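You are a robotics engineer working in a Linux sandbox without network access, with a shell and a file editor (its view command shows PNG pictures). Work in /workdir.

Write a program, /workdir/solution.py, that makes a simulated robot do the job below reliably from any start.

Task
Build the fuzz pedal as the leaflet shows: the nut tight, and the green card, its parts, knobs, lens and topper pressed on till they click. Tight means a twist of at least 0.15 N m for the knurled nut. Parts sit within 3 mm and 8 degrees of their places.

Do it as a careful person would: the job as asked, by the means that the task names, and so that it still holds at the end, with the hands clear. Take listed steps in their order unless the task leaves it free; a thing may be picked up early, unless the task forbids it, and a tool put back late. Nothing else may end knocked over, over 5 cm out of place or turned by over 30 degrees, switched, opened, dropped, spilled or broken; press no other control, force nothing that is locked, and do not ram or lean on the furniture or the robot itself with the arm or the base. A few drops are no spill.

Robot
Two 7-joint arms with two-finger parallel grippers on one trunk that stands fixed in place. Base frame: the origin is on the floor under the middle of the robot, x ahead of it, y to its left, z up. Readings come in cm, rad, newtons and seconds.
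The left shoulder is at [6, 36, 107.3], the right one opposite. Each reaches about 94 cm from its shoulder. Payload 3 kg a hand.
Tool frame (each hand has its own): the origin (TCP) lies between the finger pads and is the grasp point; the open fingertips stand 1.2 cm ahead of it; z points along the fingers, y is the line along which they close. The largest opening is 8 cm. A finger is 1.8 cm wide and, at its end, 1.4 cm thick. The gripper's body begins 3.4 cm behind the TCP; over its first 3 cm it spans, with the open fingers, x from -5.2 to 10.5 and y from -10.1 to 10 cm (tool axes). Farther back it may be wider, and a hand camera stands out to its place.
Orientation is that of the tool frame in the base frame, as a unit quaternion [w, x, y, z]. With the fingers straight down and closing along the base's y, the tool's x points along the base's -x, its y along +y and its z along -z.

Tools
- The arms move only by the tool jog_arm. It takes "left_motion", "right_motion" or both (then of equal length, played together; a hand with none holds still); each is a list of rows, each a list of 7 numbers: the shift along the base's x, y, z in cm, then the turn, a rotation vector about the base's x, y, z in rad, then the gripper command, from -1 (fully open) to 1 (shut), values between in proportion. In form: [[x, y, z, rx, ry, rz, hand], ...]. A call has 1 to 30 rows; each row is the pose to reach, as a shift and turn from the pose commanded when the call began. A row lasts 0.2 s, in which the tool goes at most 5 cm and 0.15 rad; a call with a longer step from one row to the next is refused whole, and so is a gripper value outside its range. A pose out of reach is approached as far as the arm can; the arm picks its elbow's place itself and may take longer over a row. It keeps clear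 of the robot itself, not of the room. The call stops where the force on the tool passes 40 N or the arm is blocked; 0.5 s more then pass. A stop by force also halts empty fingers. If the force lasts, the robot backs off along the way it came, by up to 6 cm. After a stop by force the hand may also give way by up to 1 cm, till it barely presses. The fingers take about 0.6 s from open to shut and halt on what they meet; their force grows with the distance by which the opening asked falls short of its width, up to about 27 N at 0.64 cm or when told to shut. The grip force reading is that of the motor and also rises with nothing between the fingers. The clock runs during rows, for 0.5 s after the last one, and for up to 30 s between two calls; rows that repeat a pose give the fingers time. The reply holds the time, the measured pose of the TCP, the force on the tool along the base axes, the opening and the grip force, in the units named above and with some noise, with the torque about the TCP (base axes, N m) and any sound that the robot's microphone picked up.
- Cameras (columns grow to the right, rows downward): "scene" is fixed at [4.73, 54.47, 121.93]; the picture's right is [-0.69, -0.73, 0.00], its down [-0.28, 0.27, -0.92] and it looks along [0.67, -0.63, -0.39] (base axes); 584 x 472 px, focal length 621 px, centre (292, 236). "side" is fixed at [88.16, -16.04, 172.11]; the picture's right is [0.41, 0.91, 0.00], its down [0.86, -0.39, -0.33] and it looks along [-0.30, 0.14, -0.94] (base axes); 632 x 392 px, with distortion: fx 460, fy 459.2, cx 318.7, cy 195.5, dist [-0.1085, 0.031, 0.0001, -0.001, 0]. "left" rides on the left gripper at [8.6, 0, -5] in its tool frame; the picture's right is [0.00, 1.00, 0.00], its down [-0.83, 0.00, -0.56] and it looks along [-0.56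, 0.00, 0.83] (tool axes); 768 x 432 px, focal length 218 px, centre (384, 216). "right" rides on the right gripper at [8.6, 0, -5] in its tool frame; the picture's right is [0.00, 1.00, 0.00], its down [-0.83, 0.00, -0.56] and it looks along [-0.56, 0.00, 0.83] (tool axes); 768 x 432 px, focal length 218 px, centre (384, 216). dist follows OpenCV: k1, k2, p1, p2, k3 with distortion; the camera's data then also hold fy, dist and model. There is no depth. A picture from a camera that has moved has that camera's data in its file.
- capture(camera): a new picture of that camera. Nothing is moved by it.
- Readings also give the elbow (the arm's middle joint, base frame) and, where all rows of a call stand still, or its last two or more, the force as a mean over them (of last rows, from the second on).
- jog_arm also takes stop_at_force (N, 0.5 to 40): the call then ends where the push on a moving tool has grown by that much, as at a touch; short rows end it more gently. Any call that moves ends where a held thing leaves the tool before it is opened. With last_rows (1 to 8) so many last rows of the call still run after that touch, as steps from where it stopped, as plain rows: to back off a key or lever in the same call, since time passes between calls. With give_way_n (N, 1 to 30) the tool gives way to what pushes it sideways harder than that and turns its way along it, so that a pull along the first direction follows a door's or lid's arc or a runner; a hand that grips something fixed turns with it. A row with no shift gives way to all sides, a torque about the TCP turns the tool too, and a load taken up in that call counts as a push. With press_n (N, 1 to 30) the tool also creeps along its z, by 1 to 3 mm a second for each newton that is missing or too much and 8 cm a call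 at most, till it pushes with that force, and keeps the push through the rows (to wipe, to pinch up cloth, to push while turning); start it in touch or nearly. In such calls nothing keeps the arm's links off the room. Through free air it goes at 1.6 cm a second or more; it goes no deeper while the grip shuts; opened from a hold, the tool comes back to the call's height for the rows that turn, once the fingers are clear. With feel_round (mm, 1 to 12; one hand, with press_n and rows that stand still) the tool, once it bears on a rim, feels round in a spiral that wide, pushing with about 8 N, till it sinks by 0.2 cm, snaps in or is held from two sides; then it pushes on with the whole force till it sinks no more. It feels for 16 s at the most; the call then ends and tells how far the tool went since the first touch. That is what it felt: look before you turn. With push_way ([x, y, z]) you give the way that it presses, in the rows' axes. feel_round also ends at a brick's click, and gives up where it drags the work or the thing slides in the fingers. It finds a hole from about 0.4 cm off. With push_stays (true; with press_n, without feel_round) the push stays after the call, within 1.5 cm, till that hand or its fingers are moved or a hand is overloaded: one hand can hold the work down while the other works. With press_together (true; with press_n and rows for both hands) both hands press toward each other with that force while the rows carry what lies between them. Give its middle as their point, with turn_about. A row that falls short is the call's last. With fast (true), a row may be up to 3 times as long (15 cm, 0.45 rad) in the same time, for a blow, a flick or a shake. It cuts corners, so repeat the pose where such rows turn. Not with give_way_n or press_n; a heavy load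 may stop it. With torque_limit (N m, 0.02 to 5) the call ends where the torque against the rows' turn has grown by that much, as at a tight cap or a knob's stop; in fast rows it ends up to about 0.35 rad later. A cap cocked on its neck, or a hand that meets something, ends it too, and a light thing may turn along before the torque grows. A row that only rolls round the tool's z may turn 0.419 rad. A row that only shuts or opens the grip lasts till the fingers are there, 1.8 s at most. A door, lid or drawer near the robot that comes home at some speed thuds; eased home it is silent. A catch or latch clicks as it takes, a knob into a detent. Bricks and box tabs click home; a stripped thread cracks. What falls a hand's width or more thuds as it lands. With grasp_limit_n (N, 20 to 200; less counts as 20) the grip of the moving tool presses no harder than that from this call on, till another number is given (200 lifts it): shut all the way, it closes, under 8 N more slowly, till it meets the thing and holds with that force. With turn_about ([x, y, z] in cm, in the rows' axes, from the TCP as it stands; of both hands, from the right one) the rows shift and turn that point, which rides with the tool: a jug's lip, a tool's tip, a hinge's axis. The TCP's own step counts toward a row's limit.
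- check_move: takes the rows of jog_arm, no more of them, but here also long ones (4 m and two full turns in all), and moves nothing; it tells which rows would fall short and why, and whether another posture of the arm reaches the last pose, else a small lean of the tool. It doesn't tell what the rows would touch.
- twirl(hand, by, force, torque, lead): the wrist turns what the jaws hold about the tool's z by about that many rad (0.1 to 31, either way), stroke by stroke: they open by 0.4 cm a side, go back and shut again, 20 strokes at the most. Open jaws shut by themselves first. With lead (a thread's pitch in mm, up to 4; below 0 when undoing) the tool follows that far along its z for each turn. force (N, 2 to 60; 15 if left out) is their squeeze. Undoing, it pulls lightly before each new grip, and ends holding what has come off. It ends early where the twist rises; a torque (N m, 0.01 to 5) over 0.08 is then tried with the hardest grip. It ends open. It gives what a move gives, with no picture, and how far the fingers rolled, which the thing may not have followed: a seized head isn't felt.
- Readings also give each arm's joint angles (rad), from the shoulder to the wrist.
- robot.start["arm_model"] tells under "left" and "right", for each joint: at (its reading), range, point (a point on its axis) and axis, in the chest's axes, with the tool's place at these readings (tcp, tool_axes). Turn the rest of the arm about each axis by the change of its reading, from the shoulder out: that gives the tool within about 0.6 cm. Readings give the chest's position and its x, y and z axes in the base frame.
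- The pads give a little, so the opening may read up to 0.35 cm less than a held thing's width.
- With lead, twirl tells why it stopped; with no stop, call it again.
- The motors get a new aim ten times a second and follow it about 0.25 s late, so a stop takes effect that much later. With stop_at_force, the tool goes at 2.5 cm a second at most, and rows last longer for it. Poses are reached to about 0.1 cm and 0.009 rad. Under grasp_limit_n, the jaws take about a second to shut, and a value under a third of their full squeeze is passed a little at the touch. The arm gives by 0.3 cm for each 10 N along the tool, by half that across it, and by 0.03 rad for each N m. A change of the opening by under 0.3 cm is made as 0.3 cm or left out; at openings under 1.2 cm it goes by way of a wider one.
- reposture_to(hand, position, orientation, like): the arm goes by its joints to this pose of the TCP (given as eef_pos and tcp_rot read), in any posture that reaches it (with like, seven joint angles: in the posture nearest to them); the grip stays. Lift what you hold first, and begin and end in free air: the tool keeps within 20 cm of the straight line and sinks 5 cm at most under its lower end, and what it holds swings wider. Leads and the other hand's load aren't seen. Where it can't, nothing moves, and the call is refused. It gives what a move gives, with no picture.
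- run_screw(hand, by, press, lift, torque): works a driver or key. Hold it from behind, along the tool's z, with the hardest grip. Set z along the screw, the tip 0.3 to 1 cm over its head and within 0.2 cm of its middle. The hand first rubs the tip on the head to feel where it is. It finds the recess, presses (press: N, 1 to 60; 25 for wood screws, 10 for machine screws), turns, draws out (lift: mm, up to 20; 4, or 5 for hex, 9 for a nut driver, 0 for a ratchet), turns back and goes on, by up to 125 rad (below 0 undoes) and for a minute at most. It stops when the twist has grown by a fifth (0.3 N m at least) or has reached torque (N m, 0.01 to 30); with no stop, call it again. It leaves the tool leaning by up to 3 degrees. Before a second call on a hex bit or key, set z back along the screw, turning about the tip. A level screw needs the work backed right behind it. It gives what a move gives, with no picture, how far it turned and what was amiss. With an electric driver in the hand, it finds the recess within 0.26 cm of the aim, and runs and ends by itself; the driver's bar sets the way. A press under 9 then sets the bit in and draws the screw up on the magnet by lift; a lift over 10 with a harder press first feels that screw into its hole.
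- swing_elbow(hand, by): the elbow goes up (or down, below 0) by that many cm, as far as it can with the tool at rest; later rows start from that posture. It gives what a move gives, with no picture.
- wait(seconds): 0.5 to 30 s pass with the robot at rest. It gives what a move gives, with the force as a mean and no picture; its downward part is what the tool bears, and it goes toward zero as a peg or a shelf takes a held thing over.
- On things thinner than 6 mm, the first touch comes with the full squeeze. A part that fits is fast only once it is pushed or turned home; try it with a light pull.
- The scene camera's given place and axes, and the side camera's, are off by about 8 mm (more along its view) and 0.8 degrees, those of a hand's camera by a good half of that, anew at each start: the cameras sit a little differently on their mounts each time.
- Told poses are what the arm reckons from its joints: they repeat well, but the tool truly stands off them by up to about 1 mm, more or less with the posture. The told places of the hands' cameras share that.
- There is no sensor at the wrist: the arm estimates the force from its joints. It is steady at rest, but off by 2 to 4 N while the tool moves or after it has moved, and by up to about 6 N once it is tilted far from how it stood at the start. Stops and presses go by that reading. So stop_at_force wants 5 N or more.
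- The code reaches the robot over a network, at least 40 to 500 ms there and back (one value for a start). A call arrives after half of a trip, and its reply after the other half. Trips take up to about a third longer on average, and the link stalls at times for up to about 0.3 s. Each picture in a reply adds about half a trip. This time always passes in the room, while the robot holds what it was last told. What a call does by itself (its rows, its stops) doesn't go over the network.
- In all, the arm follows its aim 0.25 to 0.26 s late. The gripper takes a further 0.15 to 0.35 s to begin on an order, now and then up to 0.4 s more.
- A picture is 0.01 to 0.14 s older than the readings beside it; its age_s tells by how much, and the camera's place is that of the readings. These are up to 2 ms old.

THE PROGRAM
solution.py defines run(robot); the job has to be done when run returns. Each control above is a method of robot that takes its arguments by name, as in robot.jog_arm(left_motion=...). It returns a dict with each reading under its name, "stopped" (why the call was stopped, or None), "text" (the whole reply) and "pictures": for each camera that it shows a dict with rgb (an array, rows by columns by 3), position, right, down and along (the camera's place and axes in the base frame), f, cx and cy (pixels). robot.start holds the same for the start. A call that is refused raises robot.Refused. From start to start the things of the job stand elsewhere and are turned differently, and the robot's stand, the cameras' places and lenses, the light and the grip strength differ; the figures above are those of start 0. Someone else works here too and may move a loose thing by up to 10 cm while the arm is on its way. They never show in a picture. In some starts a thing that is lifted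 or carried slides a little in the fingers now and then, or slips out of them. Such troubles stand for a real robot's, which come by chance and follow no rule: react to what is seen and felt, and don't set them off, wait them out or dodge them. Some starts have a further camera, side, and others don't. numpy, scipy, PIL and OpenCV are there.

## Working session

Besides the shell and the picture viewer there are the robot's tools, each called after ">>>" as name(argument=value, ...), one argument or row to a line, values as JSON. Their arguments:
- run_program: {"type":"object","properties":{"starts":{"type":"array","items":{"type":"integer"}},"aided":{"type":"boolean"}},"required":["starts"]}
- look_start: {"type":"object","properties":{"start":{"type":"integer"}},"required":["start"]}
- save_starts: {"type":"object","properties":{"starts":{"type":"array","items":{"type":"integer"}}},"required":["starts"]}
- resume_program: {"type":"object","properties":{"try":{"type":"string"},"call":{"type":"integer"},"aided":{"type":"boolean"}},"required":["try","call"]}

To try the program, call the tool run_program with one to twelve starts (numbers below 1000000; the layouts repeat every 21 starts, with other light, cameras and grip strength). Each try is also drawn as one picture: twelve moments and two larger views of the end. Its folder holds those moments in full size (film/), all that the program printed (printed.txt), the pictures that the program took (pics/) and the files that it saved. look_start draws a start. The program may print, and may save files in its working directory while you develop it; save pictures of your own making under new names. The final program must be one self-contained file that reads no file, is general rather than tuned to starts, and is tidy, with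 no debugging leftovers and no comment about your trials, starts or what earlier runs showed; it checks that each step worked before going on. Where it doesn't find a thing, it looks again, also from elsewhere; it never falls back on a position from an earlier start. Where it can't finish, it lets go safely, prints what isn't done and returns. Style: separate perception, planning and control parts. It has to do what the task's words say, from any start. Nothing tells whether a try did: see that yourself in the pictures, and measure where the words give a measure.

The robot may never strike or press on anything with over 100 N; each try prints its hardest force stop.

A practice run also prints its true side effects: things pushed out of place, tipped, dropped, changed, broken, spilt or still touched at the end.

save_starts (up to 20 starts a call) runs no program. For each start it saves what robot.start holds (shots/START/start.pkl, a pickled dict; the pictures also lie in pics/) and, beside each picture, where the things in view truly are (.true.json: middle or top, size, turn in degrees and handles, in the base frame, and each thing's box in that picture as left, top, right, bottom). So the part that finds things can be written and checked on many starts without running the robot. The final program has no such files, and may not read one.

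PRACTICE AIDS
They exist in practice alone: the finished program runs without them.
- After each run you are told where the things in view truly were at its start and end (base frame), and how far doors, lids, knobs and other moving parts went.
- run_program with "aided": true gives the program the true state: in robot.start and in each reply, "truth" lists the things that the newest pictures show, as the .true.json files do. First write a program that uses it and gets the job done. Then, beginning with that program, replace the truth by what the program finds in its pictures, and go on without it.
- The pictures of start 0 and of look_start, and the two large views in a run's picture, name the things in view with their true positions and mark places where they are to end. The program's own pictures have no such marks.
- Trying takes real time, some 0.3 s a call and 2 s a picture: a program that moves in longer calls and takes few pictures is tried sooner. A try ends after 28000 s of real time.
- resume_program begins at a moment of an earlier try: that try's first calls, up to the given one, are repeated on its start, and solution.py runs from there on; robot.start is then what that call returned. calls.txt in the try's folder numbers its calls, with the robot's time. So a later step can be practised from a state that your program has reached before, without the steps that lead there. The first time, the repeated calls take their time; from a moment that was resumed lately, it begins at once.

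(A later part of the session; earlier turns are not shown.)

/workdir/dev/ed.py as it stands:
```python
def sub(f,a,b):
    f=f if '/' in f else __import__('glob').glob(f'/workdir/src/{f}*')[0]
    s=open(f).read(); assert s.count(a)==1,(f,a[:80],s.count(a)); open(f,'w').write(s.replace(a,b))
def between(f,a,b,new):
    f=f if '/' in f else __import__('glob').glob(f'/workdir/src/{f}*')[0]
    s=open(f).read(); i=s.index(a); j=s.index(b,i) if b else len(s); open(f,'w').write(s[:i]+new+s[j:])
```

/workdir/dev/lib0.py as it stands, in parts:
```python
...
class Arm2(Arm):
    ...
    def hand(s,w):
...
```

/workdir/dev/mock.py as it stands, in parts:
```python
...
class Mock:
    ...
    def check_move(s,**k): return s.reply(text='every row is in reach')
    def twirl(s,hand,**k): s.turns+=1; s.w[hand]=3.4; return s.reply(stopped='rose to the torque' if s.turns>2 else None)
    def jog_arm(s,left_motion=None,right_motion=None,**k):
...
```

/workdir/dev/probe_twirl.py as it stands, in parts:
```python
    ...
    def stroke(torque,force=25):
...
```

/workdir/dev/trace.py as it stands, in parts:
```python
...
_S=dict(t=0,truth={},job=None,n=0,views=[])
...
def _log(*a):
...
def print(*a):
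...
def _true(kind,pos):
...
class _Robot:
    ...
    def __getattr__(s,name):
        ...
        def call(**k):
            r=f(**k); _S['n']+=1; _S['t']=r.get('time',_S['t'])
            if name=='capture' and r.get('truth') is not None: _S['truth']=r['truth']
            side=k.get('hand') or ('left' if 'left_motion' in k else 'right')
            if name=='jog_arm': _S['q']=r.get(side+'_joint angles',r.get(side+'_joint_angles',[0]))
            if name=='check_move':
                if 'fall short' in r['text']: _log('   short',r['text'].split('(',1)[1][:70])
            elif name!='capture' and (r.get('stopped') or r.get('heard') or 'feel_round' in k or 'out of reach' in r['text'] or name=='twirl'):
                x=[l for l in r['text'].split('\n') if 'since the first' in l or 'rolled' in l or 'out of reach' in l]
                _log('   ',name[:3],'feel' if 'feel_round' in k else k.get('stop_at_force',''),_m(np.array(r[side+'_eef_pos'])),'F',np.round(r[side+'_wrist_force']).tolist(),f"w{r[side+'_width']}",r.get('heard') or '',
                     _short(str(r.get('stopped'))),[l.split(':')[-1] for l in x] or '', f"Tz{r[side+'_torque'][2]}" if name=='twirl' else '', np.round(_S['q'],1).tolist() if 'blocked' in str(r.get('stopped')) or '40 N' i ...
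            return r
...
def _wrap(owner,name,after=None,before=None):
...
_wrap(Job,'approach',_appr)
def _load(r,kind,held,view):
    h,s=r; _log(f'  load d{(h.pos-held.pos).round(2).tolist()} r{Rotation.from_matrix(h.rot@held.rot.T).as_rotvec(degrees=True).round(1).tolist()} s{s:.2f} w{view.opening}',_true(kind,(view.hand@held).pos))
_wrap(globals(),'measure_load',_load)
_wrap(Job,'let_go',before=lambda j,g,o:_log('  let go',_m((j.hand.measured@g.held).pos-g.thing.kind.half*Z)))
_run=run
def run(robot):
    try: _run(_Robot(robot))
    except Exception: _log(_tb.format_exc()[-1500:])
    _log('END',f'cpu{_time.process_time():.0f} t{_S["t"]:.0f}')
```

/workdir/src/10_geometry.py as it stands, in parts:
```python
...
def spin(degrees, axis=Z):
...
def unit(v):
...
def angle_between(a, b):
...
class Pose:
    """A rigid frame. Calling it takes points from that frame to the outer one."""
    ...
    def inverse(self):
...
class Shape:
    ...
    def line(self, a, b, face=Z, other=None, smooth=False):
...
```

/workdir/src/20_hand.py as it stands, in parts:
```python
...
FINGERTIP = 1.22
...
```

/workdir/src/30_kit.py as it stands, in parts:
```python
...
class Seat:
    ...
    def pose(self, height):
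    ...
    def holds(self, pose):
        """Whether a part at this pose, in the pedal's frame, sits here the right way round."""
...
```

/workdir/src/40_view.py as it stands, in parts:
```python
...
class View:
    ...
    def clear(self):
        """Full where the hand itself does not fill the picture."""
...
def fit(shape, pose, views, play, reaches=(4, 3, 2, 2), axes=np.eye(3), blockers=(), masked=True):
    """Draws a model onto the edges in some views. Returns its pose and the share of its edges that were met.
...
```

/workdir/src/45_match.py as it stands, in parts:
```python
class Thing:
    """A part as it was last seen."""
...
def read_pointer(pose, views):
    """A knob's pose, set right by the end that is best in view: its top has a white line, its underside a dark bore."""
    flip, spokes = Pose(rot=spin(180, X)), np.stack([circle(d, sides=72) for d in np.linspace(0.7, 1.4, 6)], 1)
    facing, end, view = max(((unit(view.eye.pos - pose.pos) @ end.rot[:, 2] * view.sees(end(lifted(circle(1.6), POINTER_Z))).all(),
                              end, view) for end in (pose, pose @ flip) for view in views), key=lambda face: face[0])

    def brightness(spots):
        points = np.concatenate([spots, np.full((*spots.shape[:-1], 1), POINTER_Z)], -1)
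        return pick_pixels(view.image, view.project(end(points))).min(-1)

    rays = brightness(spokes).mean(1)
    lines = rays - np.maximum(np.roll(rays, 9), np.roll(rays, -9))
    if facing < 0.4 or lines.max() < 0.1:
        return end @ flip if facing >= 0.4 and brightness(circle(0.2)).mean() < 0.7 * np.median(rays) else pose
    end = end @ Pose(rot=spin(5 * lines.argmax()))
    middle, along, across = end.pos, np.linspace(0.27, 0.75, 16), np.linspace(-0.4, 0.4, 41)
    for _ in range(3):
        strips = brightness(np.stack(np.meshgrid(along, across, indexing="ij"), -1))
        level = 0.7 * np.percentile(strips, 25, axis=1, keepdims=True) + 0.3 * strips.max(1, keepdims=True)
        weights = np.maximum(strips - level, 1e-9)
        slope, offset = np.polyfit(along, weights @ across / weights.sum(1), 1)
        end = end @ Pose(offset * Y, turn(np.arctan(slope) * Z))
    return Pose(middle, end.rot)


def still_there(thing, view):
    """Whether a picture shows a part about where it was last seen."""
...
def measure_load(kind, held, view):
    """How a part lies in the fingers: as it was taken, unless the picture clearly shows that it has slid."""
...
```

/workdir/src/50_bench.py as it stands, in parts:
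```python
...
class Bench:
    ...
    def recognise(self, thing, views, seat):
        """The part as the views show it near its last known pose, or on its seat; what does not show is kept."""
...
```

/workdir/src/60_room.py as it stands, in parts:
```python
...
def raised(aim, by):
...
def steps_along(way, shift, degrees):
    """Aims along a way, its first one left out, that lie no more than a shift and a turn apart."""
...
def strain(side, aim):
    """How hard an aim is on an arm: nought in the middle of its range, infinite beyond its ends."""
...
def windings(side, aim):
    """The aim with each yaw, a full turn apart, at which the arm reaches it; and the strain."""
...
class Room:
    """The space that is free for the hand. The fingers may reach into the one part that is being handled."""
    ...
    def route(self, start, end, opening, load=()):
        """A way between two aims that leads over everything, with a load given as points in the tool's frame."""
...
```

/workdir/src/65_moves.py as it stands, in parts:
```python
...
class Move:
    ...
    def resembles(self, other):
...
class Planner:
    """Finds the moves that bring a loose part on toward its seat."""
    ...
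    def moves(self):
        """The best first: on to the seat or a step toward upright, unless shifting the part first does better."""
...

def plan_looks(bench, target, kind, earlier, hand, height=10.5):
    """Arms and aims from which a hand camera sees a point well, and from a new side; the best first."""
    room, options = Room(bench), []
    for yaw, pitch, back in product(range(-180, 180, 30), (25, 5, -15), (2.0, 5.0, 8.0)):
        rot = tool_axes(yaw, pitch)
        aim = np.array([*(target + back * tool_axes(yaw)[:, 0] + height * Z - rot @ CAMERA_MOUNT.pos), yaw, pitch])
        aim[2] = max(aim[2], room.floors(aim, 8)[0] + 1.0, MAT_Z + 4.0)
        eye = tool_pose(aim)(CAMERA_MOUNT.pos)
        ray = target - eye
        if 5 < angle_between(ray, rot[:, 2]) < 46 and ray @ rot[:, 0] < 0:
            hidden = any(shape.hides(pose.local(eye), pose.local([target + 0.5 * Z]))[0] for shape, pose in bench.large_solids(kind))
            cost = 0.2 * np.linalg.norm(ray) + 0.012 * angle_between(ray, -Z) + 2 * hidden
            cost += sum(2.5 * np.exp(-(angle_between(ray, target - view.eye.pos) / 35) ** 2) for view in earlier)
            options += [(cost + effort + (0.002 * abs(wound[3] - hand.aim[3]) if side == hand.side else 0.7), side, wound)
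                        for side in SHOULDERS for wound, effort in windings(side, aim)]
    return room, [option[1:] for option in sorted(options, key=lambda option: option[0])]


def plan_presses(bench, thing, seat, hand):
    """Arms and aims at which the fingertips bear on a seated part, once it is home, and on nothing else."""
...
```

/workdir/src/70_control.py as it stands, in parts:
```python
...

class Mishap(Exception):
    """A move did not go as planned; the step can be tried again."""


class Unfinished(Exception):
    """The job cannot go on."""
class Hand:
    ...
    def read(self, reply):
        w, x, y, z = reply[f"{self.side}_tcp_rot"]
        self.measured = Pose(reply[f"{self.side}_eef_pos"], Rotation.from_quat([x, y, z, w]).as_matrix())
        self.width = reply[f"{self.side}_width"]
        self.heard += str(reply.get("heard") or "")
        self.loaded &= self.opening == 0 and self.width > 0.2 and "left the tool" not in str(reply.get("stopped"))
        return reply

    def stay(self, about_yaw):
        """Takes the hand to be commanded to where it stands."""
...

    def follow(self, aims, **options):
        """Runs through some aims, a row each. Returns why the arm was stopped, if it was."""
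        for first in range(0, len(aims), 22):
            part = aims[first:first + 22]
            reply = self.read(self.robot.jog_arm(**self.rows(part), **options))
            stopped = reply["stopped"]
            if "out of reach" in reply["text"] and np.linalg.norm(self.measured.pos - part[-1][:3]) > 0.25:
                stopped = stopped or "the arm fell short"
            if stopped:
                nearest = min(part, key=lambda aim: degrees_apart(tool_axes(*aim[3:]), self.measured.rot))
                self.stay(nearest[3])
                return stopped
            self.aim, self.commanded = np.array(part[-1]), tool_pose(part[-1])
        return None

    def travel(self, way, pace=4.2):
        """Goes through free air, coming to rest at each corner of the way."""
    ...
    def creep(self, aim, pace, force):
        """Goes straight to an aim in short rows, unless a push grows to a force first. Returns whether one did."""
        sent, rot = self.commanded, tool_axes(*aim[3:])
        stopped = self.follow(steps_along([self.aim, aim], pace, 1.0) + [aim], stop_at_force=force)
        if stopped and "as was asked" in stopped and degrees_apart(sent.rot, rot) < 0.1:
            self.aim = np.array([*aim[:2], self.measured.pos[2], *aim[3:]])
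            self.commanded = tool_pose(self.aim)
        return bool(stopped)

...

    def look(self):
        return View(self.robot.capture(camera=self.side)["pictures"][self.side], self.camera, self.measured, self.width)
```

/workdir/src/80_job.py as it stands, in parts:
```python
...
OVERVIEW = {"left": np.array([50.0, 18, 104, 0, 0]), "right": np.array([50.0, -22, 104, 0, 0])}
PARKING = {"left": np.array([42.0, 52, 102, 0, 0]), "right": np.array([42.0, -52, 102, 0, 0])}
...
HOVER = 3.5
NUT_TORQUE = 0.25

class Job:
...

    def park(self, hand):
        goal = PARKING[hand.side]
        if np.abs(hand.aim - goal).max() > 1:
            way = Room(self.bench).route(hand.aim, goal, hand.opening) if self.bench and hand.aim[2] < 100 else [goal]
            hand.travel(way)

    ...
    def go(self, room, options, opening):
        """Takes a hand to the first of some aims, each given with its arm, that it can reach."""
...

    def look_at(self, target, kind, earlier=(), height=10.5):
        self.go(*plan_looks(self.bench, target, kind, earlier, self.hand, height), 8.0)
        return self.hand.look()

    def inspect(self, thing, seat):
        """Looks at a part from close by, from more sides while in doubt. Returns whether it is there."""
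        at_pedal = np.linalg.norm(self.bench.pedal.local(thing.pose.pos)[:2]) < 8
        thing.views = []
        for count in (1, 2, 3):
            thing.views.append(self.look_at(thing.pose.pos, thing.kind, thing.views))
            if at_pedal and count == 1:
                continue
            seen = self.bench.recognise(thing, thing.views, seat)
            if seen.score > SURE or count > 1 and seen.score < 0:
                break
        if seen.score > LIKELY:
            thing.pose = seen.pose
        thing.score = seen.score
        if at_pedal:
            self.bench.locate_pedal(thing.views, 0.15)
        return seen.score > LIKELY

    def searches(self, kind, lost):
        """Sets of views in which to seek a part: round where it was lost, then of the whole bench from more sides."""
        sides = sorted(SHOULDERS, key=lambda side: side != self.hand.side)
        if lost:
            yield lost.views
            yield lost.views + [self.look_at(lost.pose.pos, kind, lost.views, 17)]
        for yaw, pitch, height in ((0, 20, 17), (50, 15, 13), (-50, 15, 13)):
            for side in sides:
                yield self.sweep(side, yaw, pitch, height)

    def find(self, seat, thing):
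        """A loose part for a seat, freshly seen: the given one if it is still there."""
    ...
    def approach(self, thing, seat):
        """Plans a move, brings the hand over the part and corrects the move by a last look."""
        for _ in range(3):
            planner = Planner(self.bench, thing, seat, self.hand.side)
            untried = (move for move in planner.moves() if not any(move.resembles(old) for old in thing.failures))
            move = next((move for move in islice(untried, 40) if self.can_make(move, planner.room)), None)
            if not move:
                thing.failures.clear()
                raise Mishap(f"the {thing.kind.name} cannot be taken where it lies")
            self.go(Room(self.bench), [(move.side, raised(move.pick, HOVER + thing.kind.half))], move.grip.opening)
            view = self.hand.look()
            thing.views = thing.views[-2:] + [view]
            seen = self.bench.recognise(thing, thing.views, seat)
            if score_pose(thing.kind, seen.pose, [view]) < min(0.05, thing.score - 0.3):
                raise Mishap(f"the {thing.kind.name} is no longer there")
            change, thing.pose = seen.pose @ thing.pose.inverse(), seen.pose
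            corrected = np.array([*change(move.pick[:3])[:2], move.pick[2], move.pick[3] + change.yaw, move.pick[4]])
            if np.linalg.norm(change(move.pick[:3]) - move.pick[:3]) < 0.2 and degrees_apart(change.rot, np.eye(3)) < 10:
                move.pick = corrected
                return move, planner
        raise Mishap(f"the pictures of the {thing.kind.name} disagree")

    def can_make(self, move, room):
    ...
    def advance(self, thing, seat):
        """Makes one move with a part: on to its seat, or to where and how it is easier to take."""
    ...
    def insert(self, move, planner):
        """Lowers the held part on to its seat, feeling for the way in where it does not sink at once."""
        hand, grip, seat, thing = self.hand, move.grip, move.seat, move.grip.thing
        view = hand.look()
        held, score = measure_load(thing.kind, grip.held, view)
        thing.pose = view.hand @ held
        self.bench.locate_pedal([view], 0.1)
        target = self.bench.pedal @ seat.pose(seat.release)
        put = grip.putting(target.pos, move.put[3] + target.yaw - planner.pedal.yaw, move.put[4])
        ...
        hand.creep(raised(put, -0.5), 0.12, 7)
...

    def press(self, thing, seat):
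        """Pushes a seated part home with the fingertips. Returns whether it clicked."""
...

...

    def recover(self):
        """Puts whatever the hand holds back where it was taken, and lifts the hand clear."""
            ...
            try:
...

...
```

```bash
cd /workdir && python3 - <<'EOF'
exec(open('dev/ed.py').read())
sub('65','''def plan_looks(bench, target, kind, earlier, hand, height=10.5):
    """Arms and aims from which a hand camera sees a point well, and from a new side; the best first."""
    room, options = Room(bench), []
''','''def plan_looks(bench, thing, earlier, hand, height):
    """Arms and aims from which a hand camera sees a part well, and from a new side; the best first."""
    room, target, kind, options = Room(bench), thing.pose.pos, thing.kind, []
    telling = thing.pose.rot[:, 2] if kind.name == "knob" and abs(thing.pose.tilt - 90) < 20 else Z
''')
sub('65','0.012 * angle_between(ray, -Z) + 2 * hidden','2.5 * (1 - abs(unit(ray) @ telling)) + 2 * hidden')
sub('70','''        self.width = reply[f"{self.side}_width"]
''','''        self.width, self.joints = reply[f"{self.side}_width"], reply[f"{self.side}_joint angles"]
''')
sub('70','''    def follow(self, aims, **options):
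        """Runs through some aims, a row each. Returns why the arm was stopped, if it was."""
        for first in range(0, len(aims), 22):
            part = aims[first:first + 22]''','''    def follow(self, aims, rows=22, **options):
        """Runs through some aims, a row each. Returns why the arm was stopped, if it was."""
        for first in range(0, len(aims), rows):
            part = aims[first:first + rows]''')
sub('70','''        stopped = self.follow(steps_along([self.aim, aim], pace, 1.0) + [aim], stop_at_force=force)''',
'''        pace = max(pace, np.linalg.norm(aim[:3] - self.aim[:3]) / 28)
        stopped = self.follow(steps_along([self.aim, aim], pace, 5.0) + [aim], 30, stop_at_force=force)''')
between('70','    def twirl(','    def look','''    def twirl(self, degrees, torque):
        """Turns a nut down its thread by one stroke. Returns whether the twist has risen to the torque."""
        reply = self.read(self.robot.twirl(hand=self.side, by=float(np.radians(degrees)), force=25, torque=torque, lead=1.0))
        self.stay(self.aim[3] - degrees / 2)
        return "rose to the torque" in str(reply["stopped"])

    def unwind(self, aim):
        """Goes by the joints to a level aim at no yaw, with the elbow straight above the arm's line."""
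        with suppress(self.robot.Refused):
            self.read(self.robot.reposture_to(hand=self.side, position=aim[:3].tolist(), orientation=[0, 0, 1, 0],
                                              like=EASY_POSTURE))
            self.stay(0.0)

''')
sub('70','class Mishap(Exception):','EASY_POSTURE = [0.3, -0.2, 0.0, 2.2, 0.0, 1.1, 0.3]\n\n\nclass Mishap(Exception):')
between('80','    def park(','    def go(','''    def withdraw(self, hand, goal):
        if np.abs(hand.aim - goal).max() > 1:
            hand.travel(Room(self.bench).route(hand.aim, goal, hand.opening) if self.bench and hand.aim[2] < 100 else [goal])

    def straighten(self, hand):
        """The elbow drifts sideways from move to move; this sets it right, high above the bench."""
        with suppress(Mishap):
            self.withdraw(hand, OVERVIEW[hand.side])
        if hand.aim[2] > 98:
            hand.unwind(OVERVIEW[hand.side])

    def park(self, hand):
        if abs(hand.joints[2]) > ELBOW_DRIFT:
            self.straighten(hand)
        self.withdraw(hand, PARKING[hand.side])

    def use(self, side):
        """Makes an arm the working one, with the other out of its way."""
        if self.hand.side != side:
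            self.park(self.hand)
            self.hand = self.hands[side]
        if abs(self.hand.joints[2]) > ELBOW_DRIFT:
            self.straighten(self.hand)
        return self.hand

''')
sub('80','NUT_TORQUE = 0.25','ELBOW_DRIFT = 0.8  # rad, at the third joint\nNUT_TORQUE, NUT_STROKE = 0.25, 110  # the stroke keeps the fingers off the lamp')
between('80','    def look_at(','    def inspect','''    def look_at(self, thing, height=10.5):
        """Adds a picture of a part, or of where it was, from a new side."""
        self.go(*plan_looks(self.bench, thing, thing.views, self.hand, height), 8.0)
        thing.views.append(self.hand.look())

''')
sub('80','thing.views.append(self.look_at(thing.pose.pos, thing.kind, thing.views))','self.look_at(thing)')
sub('80','''            yield lost.views + [self.look_at(lost.pose.pos, kind, lost.views, 17)]''','''            self.look_at(lost, 17)
            yield lost.views''')
between('80','''        for _ in range(3):
            planner''','''            change, thing.pose''','''        for first in (True, False, False, False):
            planner = Planner(self.bench, thing, seat, self.hand.side)
            untried = (move for move in planner.moves() if not any(move.resembles(old) for old in thing.failures))
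            move = next((move for move in islice(untried, 40) if self.can_make(move, planner.room)), None)
            if not move:
                thing.failures.clear()
                raise Mishap(f"the {thing.kind.name} cannot be taken where it lies")
            self.go(Room(self.bench), [(move.side, raised(move.pick, HOVER + thing.kind.half))], move.grip.opening)
            view = self.hand.look()
            if not still_there(thing, view):
                if not first:  # it was seen again just now, so it is this picture that misleads
                    return move, planner
                if not self.inspect(thing, seat):
                    raise Mishap(f"the {thing.kind.name} is no longer there")
                continue
            thing.views = thing.views[-2:] + [view]
            seen = self.bench.recognise(thing, thing.views, seat)
''')
sub('80','''        held, score = measure_load(thing.kind, grip.held, view)
        thing.pose = view.hand @ held
''','''        grip.held = measure_load(thing.kind, grip.held, view)
''')
between('80','    def press(','    def recover','''    def fingertips_over(self, thing, seat):
        """Brings the fingertips over a seated part. Returns the aim at which they would touch it once it is home."""
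        options = [(side, raised(aim, 0.7)) for side, aim in plan_presses(self.bench, thing, seat, self.hand)]
        return raised(self.go(Room(self.bench), options, thing.kind.press[1]), -0.7)

    def push(self, home, force):
        """Pushes down with a force and draws back. Returns how far the part stands proud."""
        self.hand.creep(raised(home, -0.2 - 0.04 * force), 0.07, force)
        proud = self.hand.measured.pos[2] - home[2]
        self.hand.travel([raised(home, 0.7)], 0.5)
        return proud

    def press(self, thing, seat):
        """Pushes a seated part home with the fingertips. Returns whether it clicked."""
        home = self.fingertips_over(thing, seat)
        self.hand.heard = ""
        for force in (20, 27, 33):
            proud = self.push(home, force)
            if "snap" in self.hand.heard:
                return True
            if force > 20 and proud < 0.12:
                break
        if thing.kind.blank and proud < 0.17:  # it went down without a catch, so it is upside down
            thing.pose = Pose(thing.pose.pos, thing.pose.rot @ spin(180, X))
        return False

    def tighten(self, thing, seat):
        """Runs the nut down its thread until the twist has risen twice, and feels whether it is down."""
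        middle, sweep = self.bench.pedal([*seat.place, seat.home + 0.15 + FINGERTIP]), np.array([0, 0, 0, NUT_STROKE, 0])
        options = [(cost + strain(side, aim - sweep) + 0.5 * (side != self.hand.side), side, raised(aim, 1.6))
                   for side in SHOULDERS for yaw in (NUT_STROKE / 2, NUT_STROKE / 2 + 180)
                   for aim, cost in windings(side, np.array([*middle, self.bench.pedal.yaw + yaw, 0]))]
        options = [option[1:] for option in sorted(options, key=lambda option: option[0]) if option[0] < np.inf]
        start = raised(self.go(Room(self.bench), options, thing.kind.size[0] + 1.0), -1.6)
        if self.hand.creep(start, 0.2, 9):
            raise Mishap("the fingers met something beside the nut")
        rises = 0
        for _ in range(27):
            rises += self.hand.twirl(NUT_STROKE, NUT_TORQUE)
            self.hand.travel([start], 1.0)
            if rises == 2:
                break
        return self.push(self.fingertips_over(thing, seat), 7) < 0.18 and rises == 2

    def install(self, seat):
        """Brings a part to its seat and makes it fast, looking at it before and after each move."""
        bench, thing, doubted, threaded = self.bench, None, False, False
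        for _ in range(24):
            try:
                if not threaded:  # lifting a nut that has been turned would lift the pedal
                    thing = self.find(seat, thing)
                    if doubted or not seat.holds(bench.pedal.inverse() @ thing.pose):
                        doubted = False
                        self.advance(thing, seat)
                        continue
                threaded = seat.kind.name == "nut"
                if self.tighten(thing, seat) if threaded else seat.home is None or thing.clicked or self.press(thing, seat):
                    bench.loose.remove(thing)
                    bench.fitted.append(Thing(seat.kind, seat.pose(seat.home or seat.rest)))
                    return
                doubted = True
            except Mishap as mishap:
                print(f"Trying again: {mishap}.")
                self.recover()
        raise Unfinished(f"the {seat.kind.name} would not go on")

''')
between('dev/trace.py','def _load(','_wrap(globals()','''def _load(h,kind,held,view):
    p,met=fit(kind.shape, view.hand @ held, [view], (0.2, 0.01, 0.2, 0, 0, 0), (4, 3, 2, 2), view.hand.rot)
    _log(f'  load{" SLID"+str((h.pos-held.pos).round(2)) if h is not held else ""} d{((view.hand.inverse()@p).pos-held.pos).round(2).tolist()} m{met:.2f} w{view.opening}',_true(kind,(view.hand@held).pos))
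''')
sub('dev/trace.py',"_wrap(Job,'let_go'","""_wrap(Job,'straighten',lambda r,j,h:_log('  ->',np.round(h.joints,1).tolist()),lambda j,h:_log('  straighten',h.side,np.round(h.joints,1).tolist()))
_wrap(Job,'push',lambda r,j,h,f:_log(f'  push {f} proud {r:.2f}',j.hand.heard))
_wrap(globals(),'still_there',lambda r,t,v:r or _log('  hover doubt',_true(t.kind,t.pose.pos)))
_wrap(Job,'let_go'""")
sub('dev/trace.py',"or name=='twirl'):",") and not (name=='jog_arm' and k.get('stop_at_force',0)>15 and 'asked' in str(r.get('stopped'))):")
sub('dev/trace.py',"if name=='check_move':","if name=='twirl': _S['tw']=_S.get('tw',0)+1\n            if name=='check_move':")
sub('dev/trace.py',"""f"Tz{r[side+'_torque'][2]}" if name""","""f"stroke {_S['tw']}" if name""")
sub('dev/trace.py',"""t{_S["t"]:.0f}')""","""t{_S["t"]:.0f} mem{__import__("resource").getrusage(0).ru_maxrss//1024}')""")
EOF
cat dev/mock.py | head -70; cat dev/sum.py
```

```text
# crude stand-in for the robot: flat-shaded pictures, parts that stick in the grip. Only for catching coding errors.
import sys,os; os.makedirs('/workdir/tmp/mock',exist_ok=True); os.chdir('/workdir/tmp/mock')
exec(open('/workdir/dev/t_plan.py').read().split("def show")[0])
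_B=bench_of([f for f in RUNS if f[-10:-8]==sys.argv[1]][0]); _L=[(t.kind.name,t.pose.pos,t.pose.rot) for t in _B.loose]; _M=(_B.pedal.pos,_B.pedal.rot)
exec(compile(open('/workdir/solution.py').read(),'solution.py','exec'))
COL=dict(red=(200,30,30),orange=(220,110,30),yellow=(220,190,30),green=(30,140,60),blue=(30,70,120),black=(35,35,35),light=(215,215,210))
class Mock:
    class Refused(Exception): pass
    def __init__(s):
        s.mat=Pose(*_M); s.things=[Thing(KINDS[n],Pose(p,r)) for n,p,r in _L]; s.t=0; s.held=None; s.rng=np.random.default_rng(0); s.turns=0
        s.pose={k:Pose(p,tool_axes(0)) for k,p in(('left',(60,11,107)),('right',(45,-30,100)))}; s.w=dict(left=8.,right=8.); s.start=s.reply()
    def reply(s,**k):
        r=dict(time=s.t,stopped=None,text='',pictures={})
        for h,p in s.pose.items():
            x,y,z,w=Rotation.from_matrix(p.rot).as_quat(); r.update({h+'_eef_pos':p.pos.round(2),h+'_tcp_rot':[w,x,y,z],h+'_width':round(s.w[h],2),h+'_wrist_force':[0,0,0],h+'_torque':[0,0,0]})
        return {**r,**k}
    def check_move(s,**k): return s.reply(text='every row is in reach')
    def twirl(s,hand,**k): s.turns+=1; s.w[hand]=3.4; return s.reply(stopped='rose to the torque' if s.turns>2 else None)
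    def jog_arm(s,left_motion=None,right_motion=None,**k):
        h='left' if left_motion else 'right'; rows=np.array(left_motion or right_motion); p0=s.pose[h]; assert len(rows)<=30; s.t+=.2*len(rows)+.5; out={}
        for r in rows:
            p=Pose(p0.pos+r[:3],turn(r[3:6])@p0.rot); assert np.linalg.norm(p.pos-s.pose[h].pos)<5 and degrees_apart(p.rot,s.pose[h].rot)<8.6,'step'; s.pose[h]=p
            w=4*(1-r[6]); assert 0<=w<=8
            if s.held: s.held[0].pose=p@s.held[1]
            if s.held and w>0:
                t=s.held[0]; s.held=None; q=s.mat.local(t.pose.pos); rot=levelled(t.kind,t.pose.rot); z=76-(t.kind.skin@rot[2]).min()
                for seat in SEATS:
                    if seat.kind is t.kind and np.linalg.norm(q[:2]-seat.place)<.3: z=76+seat.rest+t.kind.half
                t.pose=Pose([*t.pose.pos[:2],z],rot)
            if w==0 and not s.held and s.w[h]>0 and len(rows)==3:
                t=min(s.things,key=lambda t:np.linalg.norm(t.pose.pos-p(.6*Z)))
                if np.linalg.norm(t.pose.pos-p(.6*Z))<1.6: s.held=t,p.inverse()@t.pose; s.w[h]=np.ptp(t.kind.skin@s.held[1].rot[1])-.08
            if not s.held: s.w[h]=w
            if s.held and 'stop_at_force' not in k and s.rng.random()<float(os.environ.get('SLIP',0)):
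                t=s.held[0]; s.held=None; s.w[h]=0; rot=levelled(t.kind,t.pose.rot); t.pose=Pose([*t.pose.pos[:2],76-(t.kind.skin@rot[2]).min()],rot); print('MOCK slip'); return s.reply(stopped='slipped')
        if k.get('stop_at_force',0)>=19: out['heard']='snap' if s.rng.random()<.8 else ''
        return s.reply(**out)
    def capture(s,camera):
        e=s.pose[camera]@CAMERA_MOUNT; a=np.full((432,768,3),185,np.uint8); F=[]
        def P(x): q=e.local(x); return ((q[:,:2]/np.maximum(q[:,2:],.3)*218+[383.5,215.5])*16).astype(np.int32)
        for i,(sh,po,col) in enumerate([(MAT,s.mat,(70,100,150)),(NEST,s.mat,(120,100,70))]+[(t.kind.shape,t.pose,COL[t.kind.tint]) for t in s.things]):
            for j,c in enumerate(sh.corners):
                w=po(c); F.append((-99+i if i<2 and j==0 else w[:,2].max(),w,col if j==0 else (200,200,200)))
            if i>1:
                for tint,pr in s.things[i-2].kind.probes.items():
                    if tint not in(s.things[i-2].kind.tint,'navy'): F+=[(po(sh.corners[0])[:,2].max()+.01,po(q[:3]+.16*np.vstack([np.eye(3),-np.eye(3)])*(1-abs(q[3:]))),COL[tint]) for q in pr if (po.rot@q[3:])@(e.pos-po(q[:3]))>0]
        for _,w,col in sorted(F,key=lambda f:f[0]):
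            n=len(w)//2
            if len(w)>40 or np.ptp(w[:,1])>30:
                if np.ptp(w[:,1])>30:
                    for y in range(-33,33,3):
                        for x in range(-3,4):
                            q=s.mat(lifted(rectangle(3,3,3*x,y+1.5),0))
                            if e.local(q)[:,2].min()>.5: cv2.fillConvexPoly(a,P(q),col,cv2.LINE_8,4)
                    continue
            if e.local(w)[:,2].min()<.5: continue
            cv2.fillConvexPoly(a,cv2.convexHull(P(w)),tuple(int(c*.72) for c in col) if len(w)>6 else col,cv2.LINE_AA,4)
            if len(w)>6: cv2.fillConvexPoly(a,cv2.convexHull(P(min(w[:n],w[n:],key=lambda q:np.linalg.norm(q.mean(0)-e.pos)))),col,cv2.LINE_AA,4)
        for u,v in [*[x for ed in FINGER_EDGES*[1,-1,1] for x in both_fingers(ed,s.w[camera])],BODY_EDGE]:
            q=P(s.pose[camera](np.array([u,v]))); cv2.line(a,q[0].tolist(),q[1].tolist(),(20,20,20),1,cv2.LINE_AA,4)
        return dict(pictures={camera:dict(rgb=a,position=e.pos,right=e.rot[:,0],down=e.rot[:,1],along=e.rot[:,2],f=218,cx=384,cy=216)})
def calibrate_mount(*a): return 1
def refine_mount(*a): pass
run(Mock())
import sys,glob,re,collections
for d in sorted(glob.glob(f'/workdir/runs/{sys.argv[1]}_start*'),key=lambda d:int(d.split('start')[-1])):
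    try: L=open(d+'/trace.txt').read().split('\n')
    except OSError: print(d,'no trace'); continue
    out=[];cur='survey';ev=[];mv=''
    def flush():
        if ev or len(mv)>3: out.append(f"{cur}[{mv}]:"+'; '.join(f'{k}' + (f' x{n}' if n>1 else '') for k,n in collections.Counter(ev).items()))
    for l in L:
        m=re.match(r'\[(\d+)\] (.*)',l)
        if not m: continue
        n,t=m.groups()
        if t.startswith('====='): flush(); cur=''.join(t.split()[1:3])+'@'+n; ev=[];mv=''
        elif t.startswith('mat '):
            x=t.split('missing')[1]
            if x.strip()!='[] low []': ev.append('missing'+re.sub(r' yaw\S+ t\S+','',x))
        elif t.startswith(' FIT'): mv+='F'
        elif t.startswith(' MAT'): mv+='m'
        elif t.startswith('Trying'): ev.append(t[14:60].replace('the ',''))
        elif t.startswith(' NOT'): ev.append('NOT')
        elif t.startswith(' sweep') and cur!='survey': ev.append('sweep')
        elif 'feel' in t[:16]: ev.append('feel')
        elif t.strip().startswith('short'): ev.append('short')
        elif t.strip().startswith('load') and 'TRUE' in t:
            e=eval(t.split('TRUE d')[1].split(' y')[0]); big='card' in cur
            if max(abs(x) for x in e[:2 if big else 3])>0.25: ev.append(f'SLIDE{e}@{n}')
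        elif t.startswith(('Stopped','Traceback')): ev.append('**'+t[:60])
        elif t.startswith('END'): end=t+' n'+n
    flush(); print(d.split('_')[-1],'OK' if any('is built' in l for l in L) else 'FAIL',end[4:],'|',' | '.join(out))
```

```bash
cd /workdir; wc -l src/*.py dev/*.py; ls runs | tail -20
```

```text
    13 src/00_head.py
   158 src/10_geometry.py
    62 src/20_hand.py
   221 src/30_kit.py
    37 src/35_relief.py
   251 src/40_view.py
   179 src/45_match.py
   181 src/50_bench.py
   111 src/60_room.py
   219 src/65_moves.py
   113 src/70_control.py
   350 src/80_job.py
    57 dev/ba.py
     5 dev/build.py
    47 dev/collect.py
    47 dev/collect_last.py
    31 dev/core0.py
    62 dev/dims.py
     6 dev/ed.py
    81 dev/fing.py
    73 dev/fing2.py
    16 dev/knobset.py
    81 dev/lib0.py
    64 dev/mock.py
     8 dev/mont.py
    23 dev/mounts.py
    16 dev/probe.py
    26 dev/probe_posture.py
    20 dev/probe_twirl.py
    17 dev/replay_survey.py
    62 dev/src.py
    28 dev/sum.py
    38 dev/t_match.py
    44 dev/t_mount.py
    27 dev/t_mount2.py
    30 dev/t_plan.py
    20 dev/t_stock.py
    78 dev/trace.py
  2902 total
020_start3
021_start3
022_start1
022_start3
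022_start4
023_start0
023_start10
023_start11
023_start12
023_start13
023_start2
023_start4
023_start5
023_start6
023_start7
023_start8
023_start9
024_start0
025_start11
026_start11
```

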